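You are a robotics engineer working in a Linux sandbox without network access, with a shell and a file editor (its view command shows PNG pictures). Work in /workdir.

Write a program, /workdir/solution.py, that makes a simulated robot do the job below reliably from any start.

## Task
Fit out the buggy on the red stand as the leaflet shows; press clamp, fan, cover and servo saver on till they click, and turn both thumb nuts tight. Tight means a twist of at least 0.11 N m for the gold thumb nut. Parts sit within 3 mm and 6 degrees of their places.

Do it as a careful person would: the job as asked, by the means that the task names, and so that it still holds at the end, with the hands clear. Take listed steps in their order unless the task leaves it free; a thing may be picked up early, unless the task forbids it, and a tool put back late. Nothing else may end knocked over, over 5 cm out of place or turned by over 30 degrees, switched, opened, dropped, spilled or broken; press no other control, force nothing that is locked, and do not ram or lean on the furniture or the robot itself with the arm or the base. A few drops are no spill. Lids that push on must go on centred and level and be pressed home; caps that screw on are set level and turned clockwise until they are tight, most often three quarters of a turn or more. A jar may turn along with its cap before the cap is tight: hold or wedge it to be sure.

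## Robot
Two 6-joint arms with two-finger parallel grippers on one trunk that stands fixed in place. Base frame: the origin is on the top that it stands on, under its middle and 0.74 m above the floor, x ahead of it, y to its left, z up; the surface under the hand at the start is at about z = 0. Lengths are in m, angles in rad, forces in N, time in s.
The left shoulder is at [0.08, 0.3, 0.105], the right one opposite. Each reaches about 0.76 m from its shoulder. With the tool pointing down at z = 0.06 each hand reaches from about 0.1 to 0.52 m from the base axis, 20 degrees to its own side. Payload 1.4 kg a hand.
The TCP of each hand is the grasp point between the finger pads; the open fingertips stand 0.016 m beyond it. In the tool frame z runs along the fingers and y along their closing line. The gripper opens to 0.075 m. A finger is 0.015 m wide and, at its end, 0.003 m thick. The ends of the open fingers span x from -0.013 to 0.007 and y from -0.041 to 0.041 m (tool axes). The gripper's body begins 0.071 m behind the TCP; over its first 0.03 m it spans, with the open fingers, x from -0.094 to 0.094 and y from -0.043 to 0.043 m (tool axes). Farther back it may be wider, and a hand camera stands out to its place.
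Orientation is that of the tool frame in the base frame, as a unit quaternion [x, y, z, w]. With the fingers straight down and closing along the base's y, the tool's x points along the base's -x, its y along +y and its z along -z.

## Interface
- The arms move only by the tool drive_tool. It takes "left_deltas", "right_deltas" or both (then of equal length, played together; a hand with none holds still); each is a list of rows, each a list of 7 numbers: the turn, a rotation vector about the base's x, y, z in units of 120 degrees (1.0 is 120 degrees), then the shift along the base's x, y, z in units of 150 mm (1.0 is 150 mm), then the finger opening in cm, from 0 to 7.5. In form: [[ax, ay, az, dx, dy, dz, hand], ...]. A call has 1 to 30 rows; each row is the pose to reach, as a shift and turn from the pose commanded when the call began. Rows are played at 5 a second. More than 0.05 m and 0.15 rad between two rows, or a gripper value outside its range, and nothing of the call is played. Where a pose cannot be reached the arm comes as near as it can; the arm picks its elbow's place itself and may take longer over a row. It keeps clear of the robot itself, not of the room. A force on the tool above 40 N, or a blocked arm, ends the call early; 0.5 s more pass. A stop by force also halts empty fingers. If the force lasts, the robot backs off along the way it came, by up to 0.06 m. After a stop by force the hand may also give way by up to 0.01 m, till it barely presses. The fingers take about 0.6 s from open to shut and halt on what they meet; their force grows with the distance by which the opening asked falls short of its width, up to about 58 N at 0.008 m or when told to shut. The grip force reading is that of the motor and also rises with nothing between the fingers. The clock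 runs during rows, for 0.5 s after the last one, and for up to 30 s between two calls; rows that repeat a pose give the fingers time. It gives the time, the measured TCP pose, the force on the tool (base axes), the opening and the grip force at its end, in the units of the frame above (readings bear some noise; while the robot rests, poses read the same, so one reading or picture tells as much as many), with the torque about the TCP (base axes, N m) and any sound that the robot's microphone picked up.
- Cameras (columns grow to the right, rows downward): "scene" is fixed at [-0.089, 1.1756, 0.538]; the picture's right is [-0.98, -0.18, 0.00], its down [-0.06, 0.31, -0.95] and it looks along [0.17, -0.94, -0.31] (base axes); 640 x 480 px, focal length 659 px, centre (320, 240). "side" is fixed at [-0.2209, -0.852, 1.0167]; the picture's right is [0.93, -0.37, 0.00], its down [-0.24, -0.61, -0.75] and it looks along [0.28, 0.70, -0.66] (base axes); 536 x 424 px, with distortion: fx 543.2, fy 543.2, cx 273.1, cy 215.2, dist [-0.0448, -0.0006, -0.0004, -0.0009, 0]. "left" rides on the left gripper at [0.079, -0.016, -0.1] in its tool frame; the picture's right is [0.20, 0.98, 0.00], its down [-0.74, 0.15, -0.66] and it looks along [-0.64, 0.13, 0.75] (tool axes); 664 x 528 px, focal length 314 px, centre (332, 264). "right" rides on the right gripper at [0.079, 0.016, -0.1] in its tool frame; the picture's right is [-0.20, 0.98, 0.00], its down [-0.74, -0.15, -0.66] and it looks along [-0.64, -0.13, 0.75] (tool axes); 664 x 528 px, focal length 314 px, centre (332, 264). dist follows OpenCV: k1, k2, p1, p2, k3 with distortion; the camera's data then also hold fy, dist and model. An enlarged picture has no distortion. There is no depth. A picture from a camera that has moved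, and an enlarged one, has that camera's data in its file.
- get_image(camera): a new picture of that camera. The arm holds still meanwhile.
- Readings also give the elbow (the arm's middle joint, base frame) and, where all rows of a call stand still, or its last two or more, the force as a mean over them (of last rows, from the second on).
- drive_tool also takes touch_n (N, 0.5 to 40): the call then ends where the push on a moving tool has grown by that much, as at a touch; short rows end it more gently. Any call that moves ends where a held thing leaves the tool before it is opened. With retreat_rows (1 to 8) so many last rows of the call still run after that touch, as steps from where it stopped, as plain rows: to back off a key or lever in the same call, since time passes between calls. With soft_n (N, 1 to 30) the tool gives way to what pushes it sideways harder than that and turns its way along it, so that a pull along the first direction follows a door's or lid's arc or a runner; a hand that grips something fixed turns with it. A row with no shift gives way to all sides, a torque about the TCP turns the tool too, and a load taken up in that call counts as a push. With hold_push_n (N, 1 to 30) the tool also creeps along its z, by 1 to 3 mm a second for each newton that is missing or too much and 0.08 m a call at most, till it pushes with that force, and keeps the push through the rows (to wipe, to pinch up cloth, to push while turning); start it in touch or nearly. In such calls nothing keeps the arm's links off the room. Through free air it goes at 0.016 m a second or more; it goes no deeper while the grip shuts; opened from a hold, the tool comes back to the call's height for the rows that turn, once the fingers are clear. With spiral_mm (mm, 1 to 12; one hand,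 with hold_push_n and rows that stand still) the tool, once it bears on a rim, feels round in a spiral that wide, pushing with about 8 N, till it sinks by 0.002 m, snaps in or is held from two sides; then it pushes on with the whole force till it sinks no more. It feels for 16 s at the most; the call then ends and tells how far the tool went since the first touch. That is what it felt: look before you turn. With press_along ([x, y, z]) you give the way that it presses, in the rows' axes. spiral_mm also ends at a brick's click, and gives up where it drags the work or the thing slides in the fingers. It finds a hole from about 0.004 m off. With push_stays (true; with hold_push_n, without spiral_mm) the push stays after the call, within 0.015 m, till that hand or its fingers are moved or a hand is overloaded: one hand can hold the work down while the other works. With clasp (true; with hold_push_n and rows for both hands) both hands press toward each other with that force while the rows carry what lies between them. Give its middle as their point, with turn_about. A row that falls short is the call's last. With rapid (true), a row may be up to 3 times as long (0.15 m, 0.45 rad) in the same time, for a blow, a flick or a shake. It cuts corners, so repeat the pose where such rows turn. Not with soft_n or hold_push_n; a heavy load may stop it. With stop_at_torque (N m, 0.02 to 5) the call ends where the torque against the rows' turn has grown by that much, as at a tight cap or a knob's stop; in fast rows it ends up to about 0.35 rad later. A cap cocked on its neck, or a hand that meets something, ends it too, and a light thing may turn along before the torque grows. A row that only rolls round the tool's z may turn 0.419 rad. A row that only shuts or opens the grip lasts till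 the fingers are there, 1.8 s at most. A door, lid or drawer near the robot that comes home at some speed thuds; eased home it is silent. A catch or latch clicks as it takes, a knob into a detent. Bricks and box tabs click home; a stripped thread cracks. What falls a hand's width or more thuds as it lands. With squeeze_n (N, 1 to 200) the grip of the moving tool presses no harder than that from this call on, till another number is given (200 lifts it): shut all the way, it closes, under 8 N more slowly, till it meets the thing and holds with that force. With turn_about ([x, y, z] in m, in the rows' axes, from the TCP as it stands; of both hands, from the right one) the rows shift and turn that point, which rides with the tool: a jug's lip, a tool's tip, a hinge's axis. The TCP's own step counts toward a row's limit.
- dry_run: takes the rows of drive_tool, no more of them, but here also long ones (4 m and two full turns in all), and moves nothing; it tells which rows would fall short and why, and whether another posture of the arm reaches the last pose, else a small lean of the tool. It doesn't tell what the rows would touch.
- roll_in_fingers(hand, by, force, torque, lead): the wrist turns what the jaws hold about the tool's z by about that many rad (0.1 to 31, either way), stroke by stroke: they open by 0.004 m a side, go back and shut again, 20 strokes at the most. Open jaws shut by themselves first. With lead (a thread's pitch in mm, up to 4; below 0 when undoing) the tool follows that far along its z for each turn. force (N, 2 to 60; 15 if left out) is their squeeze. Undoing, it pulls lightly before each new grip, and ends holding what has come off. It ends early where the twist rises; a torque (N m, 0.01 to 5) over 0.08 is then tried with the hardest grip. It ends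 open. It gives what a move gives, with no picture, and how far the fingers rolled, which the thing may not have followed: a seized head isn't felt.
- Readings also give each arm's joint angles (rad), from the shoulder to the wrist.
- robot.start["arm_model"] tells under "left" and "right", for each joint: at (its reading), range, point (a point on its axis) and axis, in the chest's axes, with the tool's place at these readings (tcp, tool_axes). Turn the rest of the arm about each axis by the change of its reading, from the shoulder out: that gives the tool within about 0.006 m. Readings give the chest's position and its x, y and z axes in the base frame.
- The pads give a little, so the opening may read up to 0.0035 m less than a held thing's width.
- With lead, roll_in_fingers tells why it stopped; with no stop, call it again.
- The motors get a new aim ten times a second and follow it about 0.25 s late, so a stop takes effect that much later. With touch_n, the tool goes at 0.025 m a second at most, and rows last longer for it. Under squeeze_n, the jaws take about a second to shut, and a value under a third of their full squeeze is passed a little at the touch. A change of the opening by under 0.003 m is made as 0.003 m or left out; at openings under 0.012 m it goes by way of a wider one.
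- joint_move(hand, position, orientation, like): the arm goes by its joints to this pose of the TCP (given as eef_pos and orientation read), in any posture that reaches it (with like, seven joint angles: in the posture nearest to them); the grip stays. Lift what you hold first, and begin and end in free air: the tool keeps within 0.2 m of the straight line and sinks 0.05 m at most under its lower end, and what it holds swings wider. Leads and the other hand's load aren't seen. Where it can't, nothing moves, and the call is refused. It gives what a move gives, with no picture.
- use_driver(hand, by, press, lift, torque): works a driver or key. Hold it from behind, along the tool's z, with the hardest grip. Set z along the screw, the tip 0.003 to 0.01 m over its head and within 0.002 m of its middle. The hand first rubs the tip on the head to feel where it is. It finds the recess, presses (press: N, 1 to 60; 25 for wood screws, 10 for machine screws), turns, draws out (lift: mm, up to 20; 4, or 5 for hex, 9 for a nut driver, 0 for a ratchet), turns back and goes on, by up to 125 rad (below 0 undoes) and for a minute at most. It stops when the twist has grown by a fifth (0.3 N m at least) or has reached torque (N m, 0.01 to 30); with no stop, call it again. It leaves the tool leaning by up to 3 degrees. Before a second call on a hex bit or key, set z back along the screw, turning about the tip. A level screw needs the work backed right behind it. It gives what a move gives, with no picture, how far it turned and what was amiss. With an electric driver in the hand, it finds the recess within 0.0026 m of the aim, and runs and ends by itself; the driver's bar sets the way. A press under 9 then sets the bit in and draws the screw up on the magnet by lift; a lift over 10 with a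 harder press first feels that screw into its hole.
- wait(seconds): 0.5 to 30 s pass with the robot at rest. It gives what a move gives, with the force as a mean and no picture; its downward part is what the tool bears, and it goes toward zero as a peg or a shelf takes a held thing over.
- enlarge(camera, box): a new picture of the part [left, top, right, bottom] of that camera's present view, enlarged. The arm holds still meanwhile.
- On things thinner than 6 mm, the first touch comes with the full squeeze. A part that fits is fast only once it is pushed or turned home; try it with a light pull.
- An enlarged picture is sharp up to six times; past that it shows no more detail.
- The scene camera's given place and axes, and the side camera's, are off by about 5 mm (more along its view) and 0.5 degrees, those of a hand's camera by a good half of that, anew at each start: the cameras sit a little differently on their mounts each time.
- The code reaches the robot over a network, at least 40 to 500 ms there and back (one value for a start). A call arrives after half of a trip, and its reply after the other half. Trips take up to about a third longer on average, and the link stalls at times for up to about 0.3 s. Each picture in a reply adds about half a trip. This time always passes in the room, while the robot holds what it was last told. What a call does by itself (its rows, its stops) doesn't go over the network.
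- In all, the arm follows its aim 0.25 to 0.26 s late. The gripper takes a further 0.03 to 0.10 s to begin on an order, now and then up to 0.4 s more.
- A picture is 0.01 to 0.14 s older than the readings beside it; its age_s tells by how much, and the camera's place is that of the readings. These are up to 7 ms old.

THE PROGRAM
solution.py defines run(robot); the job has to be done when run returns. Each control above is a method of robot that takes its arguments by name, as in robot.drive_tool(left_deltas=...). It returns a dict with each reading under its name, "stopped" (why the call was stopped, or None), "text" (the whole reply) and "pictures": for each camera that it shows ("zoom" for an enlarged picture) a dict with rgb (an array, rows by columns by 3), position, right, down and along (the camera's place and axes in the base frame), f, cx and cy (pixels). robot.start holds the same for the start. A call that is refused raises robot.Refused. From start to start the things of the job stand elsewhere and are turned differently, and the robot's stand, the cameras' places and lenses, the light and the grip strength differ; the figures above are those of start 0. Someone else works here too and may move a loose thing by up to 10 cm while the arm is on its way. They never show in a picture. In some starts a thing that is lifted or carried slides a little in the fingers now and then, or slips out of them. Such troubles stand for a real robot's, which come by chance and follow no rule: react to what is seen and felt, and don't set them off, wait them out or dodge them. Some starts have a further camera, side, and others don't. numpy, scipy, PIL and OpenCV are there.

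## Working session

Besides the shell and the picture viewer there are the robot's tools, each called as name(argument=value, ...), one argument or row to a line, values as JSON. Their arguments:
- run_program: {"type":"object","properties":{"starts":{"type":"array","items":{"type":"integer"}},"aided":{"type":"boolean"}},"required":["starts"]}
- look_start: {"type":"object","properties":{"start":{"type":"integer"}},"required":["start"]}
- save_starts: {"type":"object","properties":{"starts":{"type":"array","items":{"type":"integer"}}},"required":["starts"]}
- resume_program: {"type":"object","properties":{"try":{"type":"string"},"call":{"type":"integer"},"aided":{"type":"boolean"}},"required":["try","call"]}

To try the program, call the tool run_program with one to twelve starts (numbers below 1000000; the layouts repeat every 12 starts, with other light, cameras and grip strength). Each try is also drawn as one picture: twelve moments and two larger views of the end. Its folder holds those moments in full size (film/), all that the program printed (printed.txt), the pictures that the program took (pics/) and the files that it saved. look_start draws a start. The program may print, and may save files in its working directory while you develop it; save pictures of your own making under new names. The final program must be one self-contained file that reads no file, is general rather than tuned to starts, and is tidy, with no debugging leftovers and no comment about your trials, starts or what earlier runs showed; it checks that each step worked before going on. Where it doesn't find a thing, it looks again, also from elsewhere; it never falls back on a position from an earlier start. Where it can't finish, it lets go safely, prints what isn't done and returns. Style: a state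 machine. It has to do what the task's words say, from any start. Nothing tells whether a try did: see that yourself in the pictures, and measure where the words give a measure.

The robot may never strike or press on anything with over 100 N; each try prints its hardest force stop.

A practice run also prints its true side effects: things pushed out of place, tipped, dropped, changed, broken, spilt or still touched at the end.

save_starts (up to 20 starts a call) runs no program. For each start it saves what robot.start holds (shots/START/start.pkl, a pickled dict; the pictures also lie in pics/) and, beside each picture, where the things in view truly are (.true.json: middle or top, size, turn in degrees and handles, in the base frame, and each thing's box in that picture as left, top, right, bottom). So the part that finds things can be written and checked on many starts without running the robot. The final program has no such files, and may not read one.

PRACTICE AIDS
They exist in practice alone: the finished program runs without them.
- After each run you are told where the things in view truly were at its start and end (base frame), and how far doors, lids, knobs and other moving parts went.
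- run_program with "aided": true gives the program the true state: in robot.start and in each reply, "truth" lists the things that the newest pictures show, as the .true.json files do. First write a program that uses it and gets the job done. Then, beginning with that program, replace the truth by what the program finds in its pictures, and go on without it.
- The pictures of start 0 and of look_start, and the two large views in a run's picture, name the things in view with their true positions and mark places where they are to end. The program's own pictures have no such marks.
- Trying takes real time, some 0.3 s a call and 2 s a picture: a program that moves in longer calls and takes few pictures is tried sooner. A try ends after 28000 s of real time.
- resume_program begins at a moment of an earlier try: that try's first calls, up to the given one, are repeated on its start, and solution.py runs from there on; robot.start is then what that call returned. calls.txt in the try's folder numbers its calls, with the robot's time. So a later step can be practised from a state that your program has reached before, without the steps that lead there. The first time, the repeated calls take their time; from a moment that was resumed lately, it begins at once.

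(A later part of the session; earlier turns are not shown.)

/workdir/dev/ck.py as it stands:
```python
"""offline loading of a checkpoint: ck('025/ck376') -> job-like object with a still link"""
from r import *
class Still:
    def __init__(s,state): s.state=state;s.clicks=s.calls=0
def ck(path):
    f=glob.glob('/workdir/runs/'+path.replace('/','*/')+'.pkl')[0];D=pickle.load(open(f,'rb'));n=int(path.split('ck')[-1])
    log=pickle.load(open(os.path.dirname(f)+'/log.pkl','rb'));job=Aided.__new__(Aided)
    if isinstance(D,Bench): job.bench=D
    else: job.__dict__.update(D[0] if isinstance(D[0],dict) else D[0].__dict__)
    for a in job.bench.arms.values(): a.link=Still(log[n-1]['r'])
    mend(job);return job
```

```bash
cd /workdir && cat src/s11_job.py
```

```text
from s10_finder import *  # DEV
import devlog  # DEV

# ----------------------------------------------------------------------------------------------------------------------
# The job, as a state machine: each state is a method that returns the next one
# ----------------------------------------------------------------------------------------------------------------------
STEPS = [(kind, seat) for kind in KIT for seat in kind.seats]
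MOST_SETBACKS, MOST_CALLS, MOST_RAKINGS = 10, 2600, 8
MISHAPS = (Trouble, ArithmeticError, LookupError, ValueError)


class Job:
    def __init__(self, link):
        self.link, self.bench = link, Bench({hand: Arm(link, hand) for hand in HANDS})
        self.step, self.setbacks, self.rakings, self.clicks = 0, 0, 0, 0
        self.finder, self.rounds, self.wanted, self.raked_from, self.placed = None, 0, [MOTOR], [], False
        self.part, self.hand, self.holds, self.stuck, self.pushed, self.trouble, self.unsurveyed = [None] * 7

    def run(self, state):
        while state:
            state = self.attempt(state)

    def attempt(self, state):
        try:
            return state()
        except MISHAPS as trouble:
            note('TROUBLE', trouble if isinstance(trouble, Trouble) else __import__('traceback').format_exc())  # DEV
            self.link.tell(f'setback, as {trouble}')
            self.trouble, self.setbacks = trouble, self.setbacks + 1
            self.unsurveyed = state if state in (self.locate, self.survey) else None
            return self.recover if self.setbacks <= MOST_SETBACKS and self.link.calls < MOST_CALLS else self.give_up

    def loose(self, kind):
        return [part for part in self.bench.parts if part.kind is kind and part.seat is None]

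    def fitted(self, kind):
        return sum(part.kind is kind and part.seat is not None for part in self.bench.parts)

    def options(self, part, seat=None):
        """Each arm's grasps of a part where it lies, or on a seat."""
        return [Options(self.bench.planned_space(arm, part), part.kind, part.where if seat is None else seat, seat is not None)
                for arm in self.bench.arms.values()]

    def seat_options(self, part):
        return self.options(part, self.bench.buggy @ part.kind.seats[self.fitted(part.kind)])

    # Getting to know the bench

    def locate(self):
        """Lifts the hands over all that may lie on the table, finds the buggy, and by it where each hand truly is."""
        bench = self.bench
        bench.table, bench.buggy = Table(np.eye(4)), None
        for arm in bench.arms.values():
            arm.unlearn()
            if bench.space(arm, OPEN).all(arm.q[None])[0] < 0.005:
                arm.follow([arm.q - (0, 0.1, 0, 0, 0, 0)])
        first, buggy = find_buggy(bench)
        for arm in bench.arms.values():
            arm.origin = inv(buggy)
        bench.table, bench.buggy = Table(inv(buggy)), np.eye(4)
        sights = list(calibrate(bench, first, 5))
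        bench.other(first).origin, bench.table = first.base, Table(first.base)
        note('base off', step_of(devlog.LINK.chassis @ first.base) * 1000)  # DEV
        self.finder = Finder(bench)
        for sight in itertools.chain(sights, calibrate(bench, bench.other(first), 5)):
            self.finder.keep(sight)
        bench.table.account_for(BUGGY, np.eye(4), 0.02)
        return self.survey

    def relocate(self):
        """Looks how the buggy sits on its stand, once it seems to have been shoved."""
        self.trouble = None
        for arm in self.bench.arms.values():
            if follow_buggy(self.bench, arm):
                break
        return self.choose

    def survey(self):
        """Looks all over the table."""
        for _ in range(16):
            if not self.finder.explore(60):
                break
        self.finder.trim()
        return self.search

    def search(self):
        """Follows up what the pictures suggest, and takes more of them while parts are missing."""
        self.finder.follow_up(max(0.35 - 0.04 * self.rounds, 0.15), 1 + self.rounds // 2, max(PROOF - 0.04 * self.rounds, 0.18))
        note('missing', [kind.name for kind in self.finder.missing()])  # DEV
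        if not set(self.finder.missing()) & set(KIT if self.rounds < 4 and self.step == 0 else self.wanted):
            self.rounds = 0
            if not self.finder.missing():
                self.finder.forget()
            return self.choose
        self.rounds += 1
        if self.rounds > 10:
            self.trouble = Trouble('not all parts can be found')
            return self.give_up
        for _ in range(3):
            self.finder.explore(0, 1 + 0.8 * self.rounds)
        return self.search

    # Choosing what to do next

    def choose(self):
        """Goes for the next part of the leaflet. The nuts have to be within the fingers' reach while the strap is still loose."""
        if self.step == len(STEPS):
            return self.finish
        if isinstance(self.trouble, Shoved):
            return self.relocate
        kind = STEPS[self.step][0]
        self.wanted = [NUT, STRAP] if kind is STRAP else [kind]
        if set(self.wanted) & set(self.finder.missing()):
            return self.search
        for part in sum(map(self.loose, self.wanted), [])[:None if kind is STRAP else 1]:
            self.part, self.hand, picks = part, None, self.options(part)
            bearable = WORST_HOLD + 4 * (len(part.rests) > 1) + 0.25 * len(self.raked_from)
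            hard = min(cheapest(pick.costs, pick.hold)[0] for pick in picks) > bearable
            if hard and part.kind is not STRAP and not self.fitted(STRAP) and self.rakings < MOST_RAKINGS:
                self.stuck, self.wanted = part, self.wanted + [STRAP]
                return self.free if self.loose(STRAP) else self.search
        move = next_move(self.bench, part, picks, self.seat_options(part))[1]
        if move is None:
            self.bench.table.shave(part.middle)
            self.rakings -= 1
            raise Trouble(f'there is no way to take the {kind.name}')
        return self.begin(part, move)

    def free(self):
        """Goes for the strap to rake a part into the open, or first for a neighbour that is in the way of that."""
        stuck, strap = self.stuck, self.loose(STRAP)[0]
        self.rakings += 1
        cost, move = rake_move(self.bench, stuck, self.raked_from, strap, self.options(strap))
        note('rake', stuck.kind.name, stuck.middle * 1000, cost)  # DEV
        if cost > HARD_RAKING:
            gaps = {part: distance_to([part.thing], apply(stuck.where, skin(stuck.kind)), 0.1).min()
                    for part in self.bench.parts if part.seat is None and part.detours < 3 and part not in (stuck, strap)}
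            for part in sorted((part for part in gaps if gaps[part] < 0.09), key=gaps.get):
                clearing_cost, clearing = staged_move(self.bench, part, first_holds(part, self.options(part)),
                                                      self.seat_options(part), [stuck.middle])
                if clearing_cost < cost:
                    return self.begin(part, clearing)
        if move is None:
            self.rakings = MOST_RAKINGS
            return self.choose
        return self.begin(strap, move)

    def begin(self, part, move):
        self.part, self.holds, self.hand = part, move, Hand(self.bench, move[0].arm)
        part.detours = 0 if isinstance(move[1], Sweep) or move[1].seated else part.detours + 1
        first, last = self.holds  # DEV
        note('MOVE', part.kind.name, first.arm.hand, first.cost, np.arccos(min(1, -first.tool[2, 2])) / DEG, '>', last.cost, np.arccos(min(1, -last.tool[2, 2])) / DEG, 'seat' if getattr(last, 'seated', 0) else last.where[:3, 3] * 1000, getattr(last, 'shift', 0) * 1000, 'tip', apply(first.grasp, TIP) * 1000, 'w', first.width * 1000)  # DEV
        return self.take

    # Moving and fitting parts

    def take(self):
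        self.hand.grab(self.part, self.holds[0])
        self.hand.lift(self.holds[0])
        goal = self.holds[1]
        return self.rake if isinstance(goal, Sweep) else self.seat if goal.seated else self.put_down

    def put_down(self):
        self.hand.put_down(self.holds[1])
        return self.follow if self.pushed else self.choose

    def rake(self):
        sweep = self.holds[1]
        self.hand.go(shifted(sweep.tool, sweep.loaded_way[-1]))
        self.pushed, start = sweep.pushed, sweep.pushed.middle
        self.hand.rake(sweep)
        self.raked_from += [start, start + sweep.shift]
        return self.set_aside

    def set_aside(self):
        """Finds a free place for what the hand holds."""
        space, away = self.bench.planned_space(self.hand.arm, self.part), [self.pushed.middle] if self.pushed else []
        move = staged_move(self.bench, self.part, [(space, self.holds[0])], self.seat_options(self.part), away)[1]
        if move is None:
            raise Trouble(f'there is no free place for the {self.part.kind.name}')
        self.holds = move
        note('aside', move[1].cost, move[1].where[:3, 3] * 1000)  # DEV
        return self.put_down

    def follow(self):
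        """Looks where a part has been pushed to."""
        part, self.pushed = self.pushed, None
        self.look_for(part)
        return self.choose

    def look_for(self, part):
        self.bench.parts.remove(part)
        self.finder.fallen.add(part.kind)
        self.finder.forget(part.middle)
        self.finder.inspect(part.kind, part.where)
        for found in self.loose(part.kind):
            found.confirmed = norm(found.middle - part.middle) < 0.004

    def seat(self):
        self.clicks = self.link.clicks
        self.hand.seat(self.holds[1], self.setbacks < 3)
        return self.release

    def release(self):
        hold = self.holds[1]
        self.part.where, self.placed = hold.where, True
        self.hand.leave(hold.gap, hold.open_way)
        return self.tighten if self.part.kind is NUT else self.check

    def retake(self):
        """Takes hold again of a part that has not gone home."""
        hold = copy.copy(self.holds[1])
        hold.where, hold.grasp = self.part.where, shifted(hold.grasp, Z * self.part.kind.drop)
        hold.tool = hold.where @ hold.grasp
        self.holds = hold, self.holds[1]
        try:
            self.hand.grab(self.part, hold)
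        except Lost:
            return self.check
        if self.hand.comes_off():
            self.placed = False
            self.hand.carry([shifted(self.holds[1].where, offset) for offset in hold.loaded_way], 0.008)
            return self.seat
        if self.part.kind.button is not None:
            self.hand.press(self.clicks)
        return self.release

    def tighten(self):
        arcs = {arm: turning_arc(self.bench.planned_space(arm, self.part), self.part.where) for arm in self.bench.arms.values()}
        arm = max(arcs, key=lambda arm: len(arcs[arm]) + 8 * (arm is self.hand.arm))
        self.hand = Hand(self.bench, arm)
        if len(arcs[arm]) < 5 or not self.hand.tighten(self.part, arcs[arm]):
            raise Trouble('the thumb nut does not get tight')
        return self.check

    def look_at_seat(self, from_elsewhere):
        bench, arm, seat = self.bench, self.hand.arm, self.holds[1].where
        for q in free_views(bench, arm, [seat[:3, 3] + Z * 0.01], [0.16, 0.2], [50, 65], 0.03, 1) if from_elsewhere else ():
            bench.travel(arm, q, OPEN)
        sight = arm.look([None, zoom_on(arm, corners_round(self.part.kind, seat, 0.02))])
        fit_buggy(bench, sight)
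        return fit_placed(bench, sight, self.part, seat)

    def check(self):
        """Looks whether the part lies on its seat; where it does not seem to, looks once more from elsewhere."""
        part, seat = self.part, self.holds[1].where
        clicked = part.kind.button is not None and self.link.clicks > self.clicks
        for again in (False, True):
            fit = self.look_at_seat(again)
            versus(part, part.where)  # DEV
            home = is_home(part.kind, part.where, seat)
            if clicked and fit.score > 0.8 and abs(yaw_of(inv(seat) @ part.where)) > 7 * DEG:
                self.link.tell(f'the {part.kind.name} has clicked on askew, and cannot be set right')
            if clicked or home and fit.score > (0.5 if again else 0.7):
                part.where = part.where if home else seat
                return self.advance
        if fit.score < 0.4:
            raise Lost(f'the {part.kind.name} is not on its seat')
        raise Trouble(f'the {part.kind.name} has not gone home')

    def advance(self):
        self.link.tell(f'the {self.part.kind.name} is fitted')
        self.part.seat, self.hand, self.part, self.placed = self.holds[1].where, None, None, False
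        self.step, self.setbacks, self.rakings, self.raked_from = self.step + 1, 0, 0, []
        for arm in self.bench.arms.values():
            arm.take_heart()
        return self.choose

    # Setbacks and the end

    def recover(self):
        """Gets the hand clear, lays aside what it still holds, and looks anew for a part that is lost."""
        if self.unsurveyed:
            return self.unsurveyed
        hand, part = self.hand, self.part
        if hand:
            hand.arm.failures.append(hand.arm.tool())
            if hand.arm.load and hand.grips(self.holds[0]) and not self.placed:
                hand.back_off()
                return self.set_aside
            over_seat = False
            if hand.arm.load and not self.placed:
                part.where, goal = resting(part.kind, hand.where), self.holds[1]
                over_seat = not isinstance(goal, Sweep) and goal.seated and norm((hand.where - goal.where)[:2, 3]) < 0.04
            hand.let_go(self.holds[0].gap)
            if over_seat:
                return self.retrace
        if self.placed and not isinstance(self.trouble, Lost):
            return self.tighten if part.kind is NUT else self.retake
        self.hand, self.part, self.placed = None, None, False
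        if part:
            self.look_for(part)
        return self.follow if self.pushed else self.choose

    def retrace(self):
        """Looks whether a part that has slipped from the fingers over its seat has come to lie there."""
        beneath = self.part.where
        for _ in range(2):
            if self.look_at_seat(True).score > 0.55:
                self.placed, self.clicks = True, self.link.clicks
                return self.tighten if self.part.kind is NUT else self.check
        self.part.where = beneath
        raise Lost(f'the {self.part.kind.name} has not fallen on its seat')

    def give_up(self):
        """Tells what is not done, and lays down what is still in the hand."""
        self.link.tell(f'giving up, as {self.trouble}; not fitted: ' + ', '.join(kind.name for kind, _ in STEPS[self.step:]))
        if self.hand:
            with contextlib.suppress(*MISHAPS):
                if self.hand.arm.load and not self.placed:
                    self.hand.back_off()
                    self.set_aside()
                    self.hand.put_down(self.holds[1])
            with contextlib.suppress(*MISHAPS):
                self.hand.let_go(self.holds[0].gap)
        return self.finish

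    def finish(self):
        for arm in self.bench.arms.values():
            with contextlib.suppress(*MISHAPS):
                self.bench.park(arm)
        self.link.tell(f'{self.step} of {len(STEPS)} parts are fitted')
        note('FINISHED')  # DEV
        return None


def run(robot):
    job = Job(Link(robot))
    job.run(job.locate)
```

```bash
cd /workdir && cat src/s7_grasps.py
```

```text
from s6_arm import *  # DEV

# ----------------------------------------------------------------------------------------------------------------------
# What is known of the bench, and the choice of grasps
# ----------------------------------------------------------------------------------------------------------------------
TIP = np.array([0.0005, 0, FINGERTIP])
SWINGS = pose(p=TIP) @ pose(rot(1, np.array([-26, 26]) * DEG)) @ pose(p=-TIP)   # how far a load may turn in the fingers
PARKED = {hand: np.array([0.9 * SIDE[hand], -0.3, 1.2, 1.3, 0, 0]) for hand in HANDS}


class Part:
    def __init__(self, kind, where):
        self.kind, self.where, self.seat, self.detours, self.confirmed = kind, where, None, 0, False

    @property
    def thing(self):
        return self.kind.shape, self.where

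    @property
    def middle(self):
        return apply(self.where, self.kind.shape.middle)

    @property
    def rests(self):
        """The ways in which it may be laid down: none of them farther from upright than it is."""
        return self.kind.rests[self.kind.rests[:, 2, 2] > min(self.where[2, 2] - 0.15, 0.9)]


class Bench:
    """The arms and all things round them, in the frame that the buggy has at first."""

    def __init__(self, arms):
        self.arms, self.parts, self.buggy, self.table = arms, [], None, None
        self.random = np.random.default_rng(0)

    def fixtures(self):
        feet = [(ARM_FOOT, arm.base @ pose(p=arm_base(hand) * (1, 1, 0))) for hand, arm in self.arms.items()]
        return [(BUGGY, self.buggy)] * (self.buggy is not None) + [(MAST, self.arms['left'].base), *feet]

    def shift_buggy(self, where):
        """Takes the buggy, with what has been fitted to it, to be elsewhere."""
        shift, self.buggy = where @ inv(self.buggy), where
        for part in self.parts:
            if part.seat is not None:
                part.where, part.seat = shift @ part.where, shift @ part.seat

    def things(self, without=None):
        return self.fixtures() + [self.table.clutter] + [part.thing for part in self.parts if part is not without]

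    def screens(self, camera, lens, arm=None, q=None):
        """The pixels of a picture that known things take up. A hand's camera is given with its arm and that arm's posture."""
        things = [(shape, inv(camera) @ where) for shape, where in self.fixtures() + [part.thing for part in self.parts]]
        spheres = [arm_spheres(other.hand, other.frames(other.q), OPEN) for other in self.arms.values() if other is not arm]
        if arm:
            spheres.append(arm_spheres(arm.hand, arm.frames(q), 0)[:2])
            things.append((hand_shape(round(arm.gap / MM)), inv(arm.mount)))
        return lens.cover(things, placed(inv(camera), np.vstack(sum(spheres, []))))

    def other(self, arm):
        return next(other for other in self.arms.values() if other is not arm)

    def space(self, arm, gap=0.0):
        other = self.other(arm)
        spheres = np.vstack(arm_spheres(other.hand, other.frames(other.q), OPEN))
        load = apply(arm.held, skin(arm.load.kind)) if arm.load else None
        return Space(arm, self.things(arm.load), spheres, max(gap, arm.gap), load)

    def park(self, arm):
        if joint_span(arm.q - PARKED[arm.hand]) > 0.04:
            self.move(arm, PARKED[arm.hand])

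    def travel(self, arm, q, gap=None):
        """Moves an arm to a posture, once the other one is out of the way."""
        self.park(self.other(arm))
        self.move(arm, q, gap)

    def move(self, arm, q, gap=None):
        space = self.space(arm, gap or 0.0)
        way = arm.load and space.careful_route(arm.q, q, functools.partial(self.carrying_risks, arm)) or space.route(arm.q, q)
        if way is None:
            raise Trouble(f'the {arm.hand} arm has no free way')
        arm.sag = np.zeros(6)
        arm.follow([posture for corner in way[1:-1] for posture in (corner, corner)] + [q], gap)
        if joint_span(arm.q - q) > 0.012:
            note('off after travel', (arm.q - q) * 1000)  # DEV
            arm.relax()
            arm.follow([q])

    def carrying_risks(self, arm, q):
        """How bad it would be in these postures if the load fell, from high up or not on the open table, or if it swung."""
        tools, points = arm.tool(q), corners_round(arm.load.kind, arm.held, 0)
        middles, ends = apply(tools @ arm.held, arm.load.kind.shape.middle), points[norm(points - TIP) > 0.05]
        below = middles * (1, 1, 0)
        risks = middles[:, 2].clip(0.05) / 0.05 + np.minimum(openness_costs(self, below, arm.load), 4) + edge_costs(self, below)
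        if len(ends):
            swung = apply(tools, np.vstack(apply(SWINGS, ends)))
            risks += 500 * (0.02 - distance_to(self.things(arm.load), swung, 0.02).min(-1).clip(0))
        return risks

    def planned_space(self, arm, without):
        """The room that an arm will have once the other one is parked."""
        other = self.other(arm)
        spheres = np.vstack(arm_spheres(other.hand, other.frames(PARKED[other.hand]), OPEN))
        return Space(arm, self.things(without), spheres, OPEN)


def corners_round(kind, where, pad=0.012):
    return apply(where, np.array(list(itertools.product(*zip(kind.shape.low - pad, kind.shape.high + pad)))))


@functools.cache
def skin(kind):
    """Points all over a part."""
    points = np.vstack([kind.shape.surface(6 * MM)[0], kind.shape.corners])
    return points[np.unique(np.rint(points / (4 * MM)), axis=0, return_index=True)[1]]


@functools.cache
def fine_skin(kind):
    return np.vstack([kind.shape.surface(kind.shape.radius / 15)[0], kind.shape.corners])


def pinch_poses(kind, heading, place, tilts):
    """The tool's poses in a part's frame, with the fingertips at a place and the hand tilted about their closing line."""
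    spins = np.array([0, np.pi] if kind.turns == 1 or heading is None else [0])
    line = rot(0, -np.pi / 2) if heading is None else rot(2, (90 - heading) * DEG)
    r = line @ rot(2, spins)[:, None] @ DOWN @ rot(1, tilts)
    return pose(r, place - r @ TIP + Z * 0.0055 * np.abs(np.sin(tilts))[:, None] * (kind is STRAP)).reshape(-1, 4, 4)


def bites(kind, tools, width):
    """How far the fingers lap over what they close on, for the worse of the two."""
    x, y, z = np.moveaxis(apply(inv(tools), fine_skin(kind)), -1, 0)
    depth = np.min([FINGERTIP - z, 0.006 - x, x + 0.005 + 0.9 * (FINGERTIP - z)], 0)
    return np.min([np.where(side * y > width / 2 - 0.0012, depth, 0).max(1) for side in (-1, 1)], 0)


@functools.cache
def grasps(kind):
    """All ways to hold a kind of part, its symmetry aside: the tool's poses in its frame, the widths, the costs, and the
    further costs of seating it that way. The saver's arm is best seen where it points to the camera's side."""
    found = []
    for number, (heading, width, places) in enumerate(kind.grips + kind.pinches):
        firm = number < len(kind.grips)
        for rank, place in enumerate(places):
            most = 180 if rank == 0 and len(kind.rests) > 1 else 138 if kind is CLAMP else 48
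            cost = 0.25 * (rank > 0) + min((norm(place[:2]) / 0.02) ** 2, 1 + norm(place[:2]) / 0.03) + (not firm)
            tools = pinch_poses(kind, heading, place, np.arange(-most, most + 1, 6) * DEG)
            found += [(tool, width, cost + slight, 2.5 * (kind is SAVER and tool[1, 0] < 0) if firm else np.inf)
                      for tool, slight in zip(tools, shortage(bites(kind, tools, width) - 0.0008, 0.002)) if slight < 4]
    if kind is MOTOR:
        rolls = [pose(p=0.018 * Z) @ pose(rot(0, angle * DEG)) @ pose(p=-0.018 * Z) for angle in (-32, -16, 16, 32)]
        found += [(roll @ tool, width, cost + 0.5, 0) for roll in rolls for tool, width, cost, _ in found[::2]]
    return tuple(map(np.array, zip(*found)))


def shortage(room, enough):
    """A cost that begins where the room is less than enough and grows as it runs out."""
    return np.where(room > 0, 6 * np.maximum(1 - room / enough, 0) ** 2, np.inf)


def lean_costs(tools):
    lean = np.arccos(np.clip(-tools[..., 2, 2], -1, 1))
    return np.where(lean < 75 * DEG, (lean / 0.5) ** 2, np.inf)


def table_costs(hand, tools):
    """The cost of the hand's lean and of its nearness to the table."""
    palm = palm_spheres(hand)
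    heights = [tools[..., 2, :3] @ points.T + tools[..., 2, 3:] for points in (palm[:, :3], finger_cloud(0.03)[::2])]
    return (lean_costs(tools) + shortage((heights[0] - palm[:, 3]).min(-1) - 0.002, 0.012)
            + shortage(heights[1].min(-1) - 0.0003, 0.002))


def failure_costs(arm, tools):
    """Poses like those in which something has gone wrong are the last to be tried again."""
    gaps = [apart(failed, tools) for failed in arm.failures]
    return sum(3 * np.exp(-(distance / 0.03) ** 2 - (angle / 0.35) ** 2) for distance, angle in gaps)


def hold_costs(space, tools, widths, seated=False):
    """How hard it is to have the hand in these poses, and by how much each finger can then open."""
    shape = tools.shape[:-2]
    tools, widths = tools.reshape(-1, 4, 4), np.broadcast_to(widths, shape).ravel()
    q, margin = space.arm.solve(tools)
    costs = shortage(margin - 0.02, 0.12) + lean_costs(tools) * (3 if seated else 1) + failure_costs(space.arm, tools)
    plays, enough = np.zeros(len(tools)), 0.002 if seated else 0.005
    for width in np.unique(widths):
        use = np.nonzero(np.isfinite(costs) & (widths == width))[0]
        if len(use):
            space.gap = min(OPEN, width + 0.012)
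            costs[use] += shortage(space.body(q[use]) - 0.002, 0.012)
            costs[use] += shortage(apply(tools[use], finger_cloud(width, FINGER_EDGES))[..., 2].min(-1) - 0.0003, 0.002)
            use = use[np.isfinite(costs[use])]
        if len(use):
            shut, narrow, wide = [space.fingers(tools[use], width + 2 * play) for play in (0, 0.003, 0.007)]
            options = [shortage(np.minimum(shut, narrow) - 0.0005, enough) + 0.7,
                       shortage(np.min([shut, narrow, wide], 0) - 0.0005, enough)]
            costs[use] += np.min(options, 0)
            plays[use] = np.where(options[0] < options[1], 0.003, 0.007)
    return costs.reshape(shape), plays.reshape(shape)


def along(offsets, spacing=0.004):
    """Points on the way from the origin through some others."""
    ends = [np.zeros(3), *offsets]
    return np.vstack([np.linspace(a, b, int(norm(b - a) / spacing) + 2)[1:] for a, b in zip(ends, ends[1:])])


def ways_out(tool, loaded):
    """Ways on which the hand may leave a pose, as offsets from it, the plainest first."""
    back = -tool[:3, 2]
    level = unit(np.cross(tool[:3, 1], Z))
    level = level if level @ back >= 0 else -level
    for height in (0.045, 0.03, 0.07):
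        yield [Z * height]
        if back[2] < 0.99:
            yield [back * height]
    for length in (0.02, 0.04, 0.06, 0.09, 0.13):
        for angle in (0, 25, -25, 50, -50, 75, -75, 110, -110, 180) if loaded else (0, 180):
            slide = rot(2, angle * DEG) @ level * length + Z * 0.003
            yield [Z * 0.003, slide, slide + Z * 0.035]


def onward_room(space, tool, heading):
    """The room on the best of some straight ways on from a pose; there is none where that pose lies in a pocket."""
    ways = unit([Z, -tool[:3, 2], heading])[:, None] * [[0.015], [0.03], [0.05], [0.07]]
    q, margin = space.arm.solve(pose(p=ways.reshape(-1, 3)) @ tool)
    return np.where(margin > 0, space.all(q), 0.006).reshape(3, -1).min(1).max() - 0.003


def way_out(space, tool, gap, load=None, part=None):
    """The best way between a pose and free air, and its cost. The open fingers have to pass the part."""
    space.gap, space.load = gap, None if load is None else np.c_[load, np.zeros(len(load))]
    best = np.inf, None
    for rank, offsets in enumerate(ways_out(tool, load is not None)):
        if 0.04 * rank >= best[0]:
            break
        tools = pose(tool[:3, :3], tool[:3, 3] + along(offsets))
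        q, margin = space.arm.solve(tools)
        if margin.min() < 0.02:
            continue
        room = space.all(q[-1:])[0]
        cost = 0.04 * rank + shortage(room - 0.006, 0.012)
        rooms = (lambda: space.fingers(tools[1:]).min(),
                 lambda: space.body(q).min() / 2,
                 lambda: onward_room(space, tools[-1], offsets[-1]) if room < 0.025 else room,
                 lambda: distance_to(space.things, apply(tools[1:], load), 0.02).min() + 0.001 if part is None
                 else space.fingers(tools, things=[part]).min() + 0.003)
        for least in rooms:
            if cost < best[0]:
                cost += shortage(least(), 0.005)
        if cost < best[0]:
            best = cost, offsets
    space.load = None
    return best


class Hold:
    """A grasp of a part at one place, with the opening of the fingers and the ways of the open and the loaded hand."""

    def __init__(self, space, kind, index, where, seated=False):
        self.arm, self.index, self.where, self.seated = space.arm, index, where, seated
        self.grasp, self.width, cost, _ = [values[index] for values in grasps(kind)]
        self.tool = shifted(where @ self.grasp, Z * (kind.drop + 0.0015) * seated)
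        room_cost, play = hold_costs(space, self.tool, self.width, seated)
        self.gap, self.cost = min(OPEN, self.width + 2 * play), (cost + room_cost) * (1.5 if seated else 1)
        if np.isfinite(self.cost):
            cost, self.open_way = way_out(space, self.tool, self.gap, part=(kind.shape, where))
            self.cost += cost
        if np.isfinite(self.cost):
            lift = Z * (kind.entry + 0.003) * seated
            cost, way = way_out(space, shifted(self.tool, lift), self.width, apply(inv(self.grasp), skin(kind)))
            self.cost, self.loaded_way = self.cost + cost, way and [lift + offset for offset in way]


def rough_costs(space, kind, places, seated=False):
    """The cost of each grasp (columns) at each place (rows), the ways in and out aside."""
    tools, widths, costs, seating_costs = grasps(kind)
    room_costs = hold_costs(space, shifted(places[:, None] @ tools, Z * (kind.drop + 0.0015) * seated), widths, seated)[0]
    return (room_costs + costs + seating_costs) * 1.5 if seated else room_costs + costs


def cheapest(rough, exact, tries=8):
    """Works out the choices with the least rough costs till none can be better; `exact` gives a cost and a result."""
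    best = np.inf, None
    for count, index in enumerate(np.argsort(rough)[:4 * tries]):
        if rough[index] >= best[0] - 0.3 or count >= tries and best[1] is not None:
            break
        best = min(best, exact(index), key=lambda choice: choice[0])
    return best


class Options:
    """An arm's grasps of a part at one place, rated roughly; they are worked out in full on demand."""

    def __init__(self, space, kind, where, seated=False):
        self.space, self.kind, self.seated, self.holds = space, kind, seated, {}
        self.places = where @ kind.alike
< truncated lines 300-338 >
...hings(without), points[:, None] * (1, 1, 0) + Z * [[0.012], [0.045], [0.09]]).min(1)
    room = np.minimum(room, bench.table.depth_in(bench.table.bare, points) + 0.02)
    reach = np.array([norm((points - apply(arm.base, arm_base(hand)))[:, :2]) for hand, arm in bench.arms.items()])
    far = (np.maximum(np.maximum(0.22 - reach, reach - 0.44), 0) / 0.05) ** 2
    return shortage(room - 0.012, 0.06) + far.min(0)


def edge_costs(bench, points):
    """How likely it is that what falls at these points rolls off the table."""
    return 5 * np.maximum(1 - bench.table.depth_in(~bench.table.beyond, points) / 0.16, 0) ** 2


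def table_grid(step):
    x, y = np.meshgrid(np.arange(-0.3, 0.3, step), np.arange(-0.36, 0.36, step))
    return np.c_[x.ravel(), y.ravel(), 0 * x.ravel()]


def free_places(bench, part, away):
    """Poses on the open table, well away from some points, in which a part may be put down, and their costs."""
    points = table_grid(0.025)
    costs = openness_costs(bench, points, part) + edge_costs(bench, points) + norm(points - part.middle)
    costs += sum(shortage(norm((points - point)[:, :2]) - 0.12, 0.08) for point in away)
    chosen = []
    for k in np.argsort(costs)[:np.count_nonzero(costs < costs.min() + 3)]:
        if all(norm(points[k] - points[j]) > 0.04 for j in chosen):
            chosen.append(k)
    yaws = np.arange(18) * 20 * DEG
    places = flat(points[chosen, :1], points[chosen, 1:2], 0, yaws)[:, :, None] @ part.rests
    costs = np.broadcast_to(costs[chosen, None, None], places.shape[:3]).ravel()
    places = places.reshape(-1, 4, 4)
    room = distance_to(bench.things(part), apply(places, skin(part.kind)[::9])).min(-1)
    return places, costs + shortage(room - 0.01, 0.02)


def reach_costs(arm, tools):
    """A quick guess at how awkward tool poses are."""
    local = inv(arm.base) @ tools
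    margin = inverse(arm.hand, local)[1]
    near = norm((local[..., :3, 3] - arm_base(arm.hand))[..., :2]) - 0.12
    return shortage(margin - 0.03, 0.15) + shortage(near, 0.1) + table_costs(arm.hand, tools)


def resting(kind, where):
    """The pose on the table that lies nearest to a given one."""
    rest = kind.rests[np.argmax(kind.rests[:, 2, :3] @ where[2, :3])]
    turned = flat(0, 0, 0, yaw_of(where @ inv(rest))) @ rest
    return shifted(turned, (apply(where, kind.shape.middle) - apply(turned, kind.shape.middle)) * (1, 1, 0))


def release_poses(part, places, grasp):
    """A part that is turned over is let go on an edge, where it rights itself, so that the hand need not lean so far."""
    if len(part.rests) == 1:
        return places
    tools, corners = places @ grasp, part.kind.shape.corners
    lean, lying = np.arctan2(-tools[..., 2, 0], -tools[..., 2, 2]), apply(places, corners)
    width = np.ptp(lying @ np.cross(tools[..., :3, 1], Z)[..., None], axis=(-1, -2))
    most = np.minimum(0.5 * np.arctan2(width, np.ptp(lying[..., 2], axis=-1)), 25 * DEG)
    tipped = tools @ pose(rot(1, np.sign(lean) * np.clip(np.abs(lean) - 25 * DEG, 0, most))) @ inv(grasp)
    return shifted(tipped, -Z * apply(tipped, corners)[..., 2].min(-1, keepdims=True))


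def best_holds(part, options, count=4):
    """Some of the cheapest grasps that also serve on the open table, for each way that the part may be laid there."""
    tools, found = grasps(options.kind)[0], {}
    for rest in part.rests:
        costs = options.costs + table_costs(options.space.arm.hand, release_poses(part, rest, tools) @ tools)
        usable = (index for index in np.argsort(costs)[:4 * count] if np.isfinite(costs[index]) and options.hold(index)[1])
        found.update({index: options.hold(index)[1] for index in itertools.islice(usable, count)})
    return list(found.values())


def turnovers(part):
    """The slanting grasps with which a part can be set upright, rated with the moves that are then still to come."""
    ways = part.kind.grips + part.kind.pinches if len(part.rests) > 1 else []
    return [types.SimpleNamespace(grasp=tool, width=width, cost=10) for heading, width, places in ways if heading is not None
            for tool in pinch_poses(part.kind, heading, places[0], np.array([-54, -36, 36, 54]) * DEG)]


def staged_move(bench, part, firsts, goals, away=()):
    """The best move to a free place with one of some (space, hold) pairs, rated with the move that can follow it."""
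    kind = part.kind
    lasts = [(goal.space, hold) for goal in goals for hold in best_holds(part, goal) + turnovers(part)]
    if not firsts or not lasts:
        return np.inf, None
    places, place_costs = free_places(bench, part, away)
    releases = [release_poses(part, places, hold.grasp)[:, None] for _, hold in firsts]
    variants = [places[:, None] @ kind.alike[::max(1, kind.turns // 4)]] * len(lasts)
    visits = list(zip(firsts + lasts, releases + variants))

    def rated(costs, among):
        drops, lifts = costs[:len(firsts)], costs[len(firsts):]
        return drops, place_costs[among] + lifts.min(0) + STAGING_COST + part.detours

    drops, after = rated(np.array([hold.cost + reach_costs(space.arm, poses @ hold.grasp).min(1)
                                   for (space, hold), poses in visits]), slice(None))
    rough = drops.min(0) + after
    short = np.argsort(rough)[:min(150, np.isfinite(rough).sum())]
    drops, after = rated(np.array([hold.cost + hold_costs(space, poses[short] @ hold.grasp, hold.width)[0].min(1)
                                   for (space, hold), poses in visits]), short)

    def exact(k):
        row = drops[:, k].argmin()
        space, first = firsts[row]
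        drop = Hold(space, kind, first.index, releases[row][short[k], 0])
        return first.cost + drop.cost + after[k], (first, drop)

    return cheapest(drops.min(0) + after, exact, 4)


def direct_move(pick, goal):
    def exact(index):
        (pick_cost, first), (goal_cost, last) = pick.hold(index), goal.hold(index)
        return pick_cost + goal_cost, (first, last)

    return cheapest(pick.costs + goal.costs, exact)


def first_holds(part, picks):
    return [(pick.space, hold) for pick in picks for hold in best_holds(part, pick)]


def next_move(bench, part, picks, goals, away=()):
    """The cost of bringing a part to a goal, and the holds for taking it up and for putting it down next, if there are any."""
    moves = [direct_move(*pair) for pair in zip(picks, goals)]
    if min(cost for cost, _ in moves) > min(p.costs.min() for p in picks) + min(g.costs.min() for g in goals) + STAGING_COST:
        moves.append(staged_move(bench, part, first_holds(part, picks), goals, away))
    return min(moves, key=lambda choice: choice[0])


# ----------------------------------------------------------------------------------------------------------------------
# Raking: a part that the fingers cannot get at is pushed into the open with the edge or the end of the strap
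# ----------------------------------------------------------------------------------------------------------------------
RAKE_HEIGHTS, RAKE_GAP, HARD_RAKING = (0.003, 0.0075), 0.006, 15
RAKE_EDGES = [(yaw, (0.01 * np.cos(yaw), 0.089 - overlap), 0.002 / (overlap - 0.008) * 2.5)
              for yaw in (0, np.pi) for overlap in (0.04, 0.025, 0.013)] + [(-np.pi / 2, (0, 0.089), 1.5)]
PLOUGH_EDGES = [(yaw - sweep * DEG * np.cos(yaw), (0.01 * np.cos(yaw), 0.089 - overlap), 0.015 / overlap)
                for yaw in (0, np.pi) for sweep in (30, 45) for overlap in (0.014, 0.009, 0.005)]
RAKE_SIDES = np.vstack([np.linspace((x, -0.089, 0), (x, 0.089, 0), 90) for x in np.linspace(-0.01, 0.01, 7)])


def plight(bench, part, points):
    """How bad it is for a part to lie at these points: how far they are from the open table, and how open that is."""
    grid = table_grid(0.015)
    return (openness_costs(bench, grid, part) + 60 * norm(points[:, None] - grid)).min(1)


def handiness(bench, part, places):
    """A quick guess at the cost of the best grasp of a part at each of some places."""
    tools, widths, costs, _ = grasps(part.kind)
    some = np.nonzero(costs < 1.2)[0][::3] if len(costs) < 200 else np.nonzero(costs < 0.2)[0][::2]
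    places, best = places[:, None] @ part.kind.alike[::max(1, part.kind.turns // 8)], np.inf
    for arm in bench.arms.values():
        space = bench.planned_space(arm, part)
        space.outline = FINGER_POINTS[::6]
        best = np.minimum(best, [(hold_costs(space, place[:, None] @ tools[some], widths[some])[0] + costs[some]).min()
                                 for place in places])
    return best


def strokes(bench, part, tried, edges):
    """Poses of the strap at the start of a push, its shifts, and the costs; the best first. None ends at a tried point."""
    obstacles = [thing for thing in bench.things(part) if thing[0] is not STRAP.shape]
    points, middle, rake = apply(part.where, skin(part.kind)), part.middle * (1, 1, 0), skin(STRAP)[::3]
    low = points[points[:, 2] < points[:, 2].min() + 0.012] - middle
    headings, lengths = np.arange(24) * 15 * DEG, np.array([0.025, 0.045, 0.07, 0.1, 0.135, 0.175])
    ends = middle + rot(2, headings)[:, None, :, 0] * lengths[:, None]
    plights = plight(bench, part, np.vstack([middle, *ends]))
    plights[1:][norm(ends[..., None, :2] - np.reshape(tried, (-1, 3))[:, :2]).min(-1, initial=1).ravel() < 0.018] = np.inf
    squeeze, found = min(0.003, distance_to(obstacles, points, 0.02).min()) - 0.0012, []
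    for heading, end_costs in zip(headings, plights[1:].reshape(24, -1)):
        way, local = rot(2, heading) @ X, low @ rot(2, heading)
        steps = np.arange(0.005, lengths[-1] + 0.011, 0.005)
        free = np.minimum.accumulate(distance_to(obstacles, points[::2] + steps[:, None, None] * way, 0.02).min(1))
        rolls = 4 * (way @ part.where[:3, 1]) ** 2 if part.kind is MOTOR else 0
        for yaw, at, way_cost in edges:
            start = flat(0, 0, RAKE_HEIGHTS[0], yaw) @ flat(-at[0], -at[1])
            offsets = local[:, None] - apply(start, RAKE_SIDES)
            gaps = np.where(np.abs(offsets[..., 1]) < 0.002, offsets[..., 0], np.inf).min(1)
            rear = gaps.min()
            touch = local[gaps < rear + 0.004, 1]
            askew = max(touch.min(), -touch.max(), 0) / 0.015
            start = flat(*middle[:2], 0, heading) @ shifted(start, X * (rear - RAKE_GAP))
            swept = apply(start, rake) + np.r_[0, steps][::2, None, None] * way
            rises = np.subtract(RAKE_HEIGHTS, RAKE_HEIGHTS[0])
            rooms = np.minimum.accumulate([distance_to(obstacles, swept + Z * rise, 0.02).min(1) for rise in rises], 1)
            room_costs = shortage(rooms - 0.001, 0.007) + rises[:, None] * 200
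            for length, end_cost in zip(lengths, end_costs):
                k = int(length / 0.005)
                level = room_costs[:, k // 2 + 1].argmin()
                cost = (0.7 * end_cost + rolls + (way_cost + askew ** 2) * (0.5 + 10 * length) + 3 * length
                        + room_costs[level, k // 2 + 1] + 0.3 * shortage(free[k] + 0.002, 0.008))
                if end_cost < plights[0] + 1 and free[k] > squeeze and np.isfinite(cost):
                    found.append((shifted(start, Z * rises[level]), way * length, cost, end_cost < plights[0] - 0.7))
    shifts = list({tuple(shift) for _, shift, *_ in found})
    after = dict(zip(shifts, handiness(bench, part, pose(p=shifts) @ part.where))) if found else {}
    found = [(start, shift + unit(shift) * RAKE_GAP, cost + min(after[tuple(shift)], 12))
             for start, shift, cost, gains in found if gains or after[tuple(shift)] < WORST_HOLD]
    return sorted(found, key=lambda stroke: stroke[2])


class Sweep:
    """A grasp of the strap for one stroke, with the loaded hand's way to its start."""

    def __init__(self, space, index, where, shift, cost, pushed):
        self.arm, self.index, self.where, self.shift, self.pushed = space.arm, index, where, shift, pushed
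        self.grasp, self.width = grasps(STRAP)[0][index], grasps(STRAP)[1][index]
        self.tool, things = where @ self.grasp, space.things
        space.things = things + [pushed.thing]
        way_cost, self.loaded_way = way_out(space, self.tool, self.width, apply(inv(self.grasp), skin(STRAP)))
        self.cost, space.things = cost + way_cost, things


class Sweeps(Options):
    """An arm's grasps of the strap for pushing a part."""

    def __init__(self, space, pushed, choices):
        space.things, space.gap = [thing for thing in space.things if thing[1] is not pushed.where], 0.012
        self.space, self.kind, self.pushed, self.holds = space, STRAP, pushed, {}
        self.choices = [(start @ variant, shift, cost) for start, shift, cost in choices for variant in STRAP.alike]
        starts, shifts, costs = map(np.array, zip(*self.choices))
        tools, _, grasp_costs, _ = grasps(STRAP)
        usable = np.rint(np.arccos(np.clip(-tools[:, 2, 2], -1, 1)) / (6 * DEG)) % 2 == 0
        self.table = costs[:, None] + np.where(usable, 0.3 * (grasp_costs + lean_costs(tools)), np.inf)
        worst = np.zeros_like(self.table)
        for share in (0, 1, 0.5, 0.25, 0.75):
            for cells in np.array_split(np.argwhere(np.isfinite(self.table + worst)), 10):
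                row, column = cells.T
                poses = shifted(starts[row], share * shifts[row]) @ tools[column]
                worst[row, column] = np.maximum(worst[row, column], self.hardships(poses) if len(row) else 0)
        self.table += worst
        self.costs = self.table.min(0)

    def hardships(self, tools):
        q, margin = self.space.arm.solve(tools)
        costs = shortage(margin - 0.03, 0.12) + failure_costs(self.space.arm, tools)
        fingers = finger_cloud(0.012, FINGER_POINTS[::6])
        for room in (lambda use: distance_to(self.space.things + [self.pushed.thing], apply(tools[use], fingers), 0.02).min(-1),
                     lambda use: self.space.body(q[use])):
            use = np.isfinite(costs)
            if use.any():
                costs[use] += shortage(room(use) - 0.003, 0.01)
        return costs

    def work_out(self, index, row):
        return Sweep(self.space, index, *self.choices[row][:2], self.table[row, index], self.pushed)


def rake_move(bench, part, tried, strap, picks):
    """The cost of pushing a part, and the holds for the next move with the strap on the way to that, if there are any.

    A part that lies along a wall is ploughed off it with the strap held aslant.
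    """
    best = np.inf, None
    for edges in (RAKE_EDGES, PLOUGH_EDGES):
        choices = strokes(bench, part, tried, edges) if best[0] > HARD_RAKING else []
        for some in filter(None, (choices[:60], choices[60:200], choices[200:])):
            sweeps = [Sweeps(bench.planned_space(pick.space.arm, strap), part, some) for pick in picks]
            cost, move = next_move(bench, strap, picks, sweeps, [part.middle])
            if move:
                best = min(best, (cost, move), key=lambda choice: choice[0])
                break
    return best
```

```bash
cd /workdir && cat runs/057_start182/printed.txt | cut -c1-200; cat dev/g1.py; cat dev/g6.py
```

```text
  400 s: setback, as the motor is not where it was
  460 s: the motor is fitted
  590 s: the clamp is fitted
  695 s: the speed controller is fitted
  941 s: the fan is fitted
  984 s: the receiver is fitted
 1011 s: setback, as the left arm stopped: stopped in row 8 (left hand): the held thing left the tool; the commanded pose is now the measured one
 1072 s: setback, as the right arm stopped: a pose was out of reach
 1077 s: setback, as there is no way to take the cover
 1101 s: setback, as there is no way to take the cover
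 1124 s: setback, as there is no way to take the cover
 1141 s: setback, as there is no way to take the cover
 1159 s: setback, as there is no way to take the cover
 1175 s: setback, as there is no way to take the cover
 1195 s: setback, as there is no way to take the cover
 1213 s: setback, as there is no way to take the cover
 1231 s: setback, as there is no way to take the cover
 1231 s: giving up, as there is no way to take the cover; not fitted: cover, servo, servo saver, pack, strap, thumb nut, thumb nut
 1255 s: 5 of 12 parts are fitted
"""offline benches: carved table of a run + true parts"""
from ck import *
import json
class Fake:
    def __init__(s,st): s.start=st
HID={0:(.254,-.083),6:(.329,-.023),9:(.285,-.163)}
def truth_of(i):
    T={}
    for f in glob.glob(f'/workdir/shots/{i}/pics/*.true.json'):
        for t in json.load(open(f))['things']:
            if 'size' in t: T[t['name'],tuple(t['centre'])]=t
    return list(T.values())
CK={0:'24/ck165',1:'37/ck113',2:'30/ck121',3:'30/ck121',4:'28/ck168',5:'29/ck298',6:'30/ck121',7:'31/ck218',8:'30/ck121',9:'24/ck165',10:'34/ck125',11:'35/ck139'}
def bench_of(i):
    f=f'/tmp/table{i}.pkl'
    if not os.path.exists(f):
        if i==1: t=ck('034_start'+CK[i]).bench.table;t.beyond=np.zeros_like(t.bare)
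        else:
            s=56+(i-56)%12;n=min(int(x.split('ck')[-1][:-4]) for x in glob.glob(f'/workdir/runs/040_start{s}/ck*.pkl'));t=ck(f'040_start{s}/ck{n}').bench.table
        t.trim();pickle.dump(t,open(f,'wb'))
    st=pickle.load(open(f'/workdir/shots/{i}/start.pkl','rb'));L=Link(Fake(st));A={h:Arm(L,h) for h in HANDS}
    for a in A.values(): a.origin=inv(BB(i))
    b=Bench(A);b.buggy=np.eye(4);b.table=pickle.load(open(f,'rb'));b.table.lean_back()
    b.parts=[Part(k,w) for k,w in true_parts(truth_of(i),i)]
    if i in HID and sum(p.kind is NUT for p in b.parts)<2: b.parts.append(Part(NUT,inv(BB(i))@flat(*HID[i])))
    if i==2: b.parts.append(Part(COVER,inv(BB(i))@flat(.362,.132,0,-76*DEG)))
    for p in b.parts: b.table.account_for(*p.thing,.012+.5*p.kind.shape.high[2])
    b.parts.sort(key=lambda p:KIT.index(p.kind));return b
def graspable(b,p): return min(cheapest(o.costs,o.hold)[0] for o in opts(b,p,p.where))
"""the whole plan offline, with raking: the job's own choices, moves done by magic"""
from g1 import *
class Dry(Job):
    raked_from=[];link=types.SimpleNamespace(tell=lambda x:0,calls=0)
    def take(s):
        a,g=s.holds;p=s.part;t=f'{p.kind.name[:7]} {a.arm.hand[0]} {a.cost:.1f}/{lean(a)}>{g.cost:.1f}/{lean(g)}'
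        if isinstance(g,Sweep):
            x=g.pushed;print('  rake',x.kind.name[:7],(x.middle[:2]*1000).round(),t,'z',round(g.where[2,3]*1000),'by',(g.shift[:2]*1000).round(),f'{time.time()-s.t:.0f}s',flush=True)
            s.raked_from.append(x.middle);x.where=shifted(x.where,g.shift-unit(g.shift)*RAKE_GAP);s.pushed=x;s.hand=Hand(s.bench,a.arm);s.set_aside();s.pushed=None;p.where=s.holds[1].where
        elif g.seated:
            if a.cost>5 or g.cost>6: print('  seat',t,flush=True)
            p.where=p.seat=g.where;s.step+=1;s.rakings=0;s.raked_from=[]
        else: p.where=resting(p.kind,g.where);print('  move',t,(p.middle[:2]*1000).round(),f'{time.time()-s.t:.0f}s',flush=True)
        s.t=time.time();return s.choose
    def recover(s):
        print('  TROUBLE',s.trouble);k,seat=STEPS[s.step];p=s.loose(k)[0];p.where=p.seat=seat;s.step+=1;s.rakings=0;return s.choose
    def finish(s): pass
def dry(b,step=0):
    j=Dry.__new__(Dry);j.bench=b;j.step=step;j.setbacks=j.rakings=0;j.pushed=j.trouble=None;j.raked_from=[];j.t=time.time();j.finder=types.SimpleNamespace(missing=lambda:[]);j.run(j.choose)
if __name__=='__main__':
  for i in eval(sys.argv[1]): print('layout',i,flush=True);dry(bench_of(i))
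```

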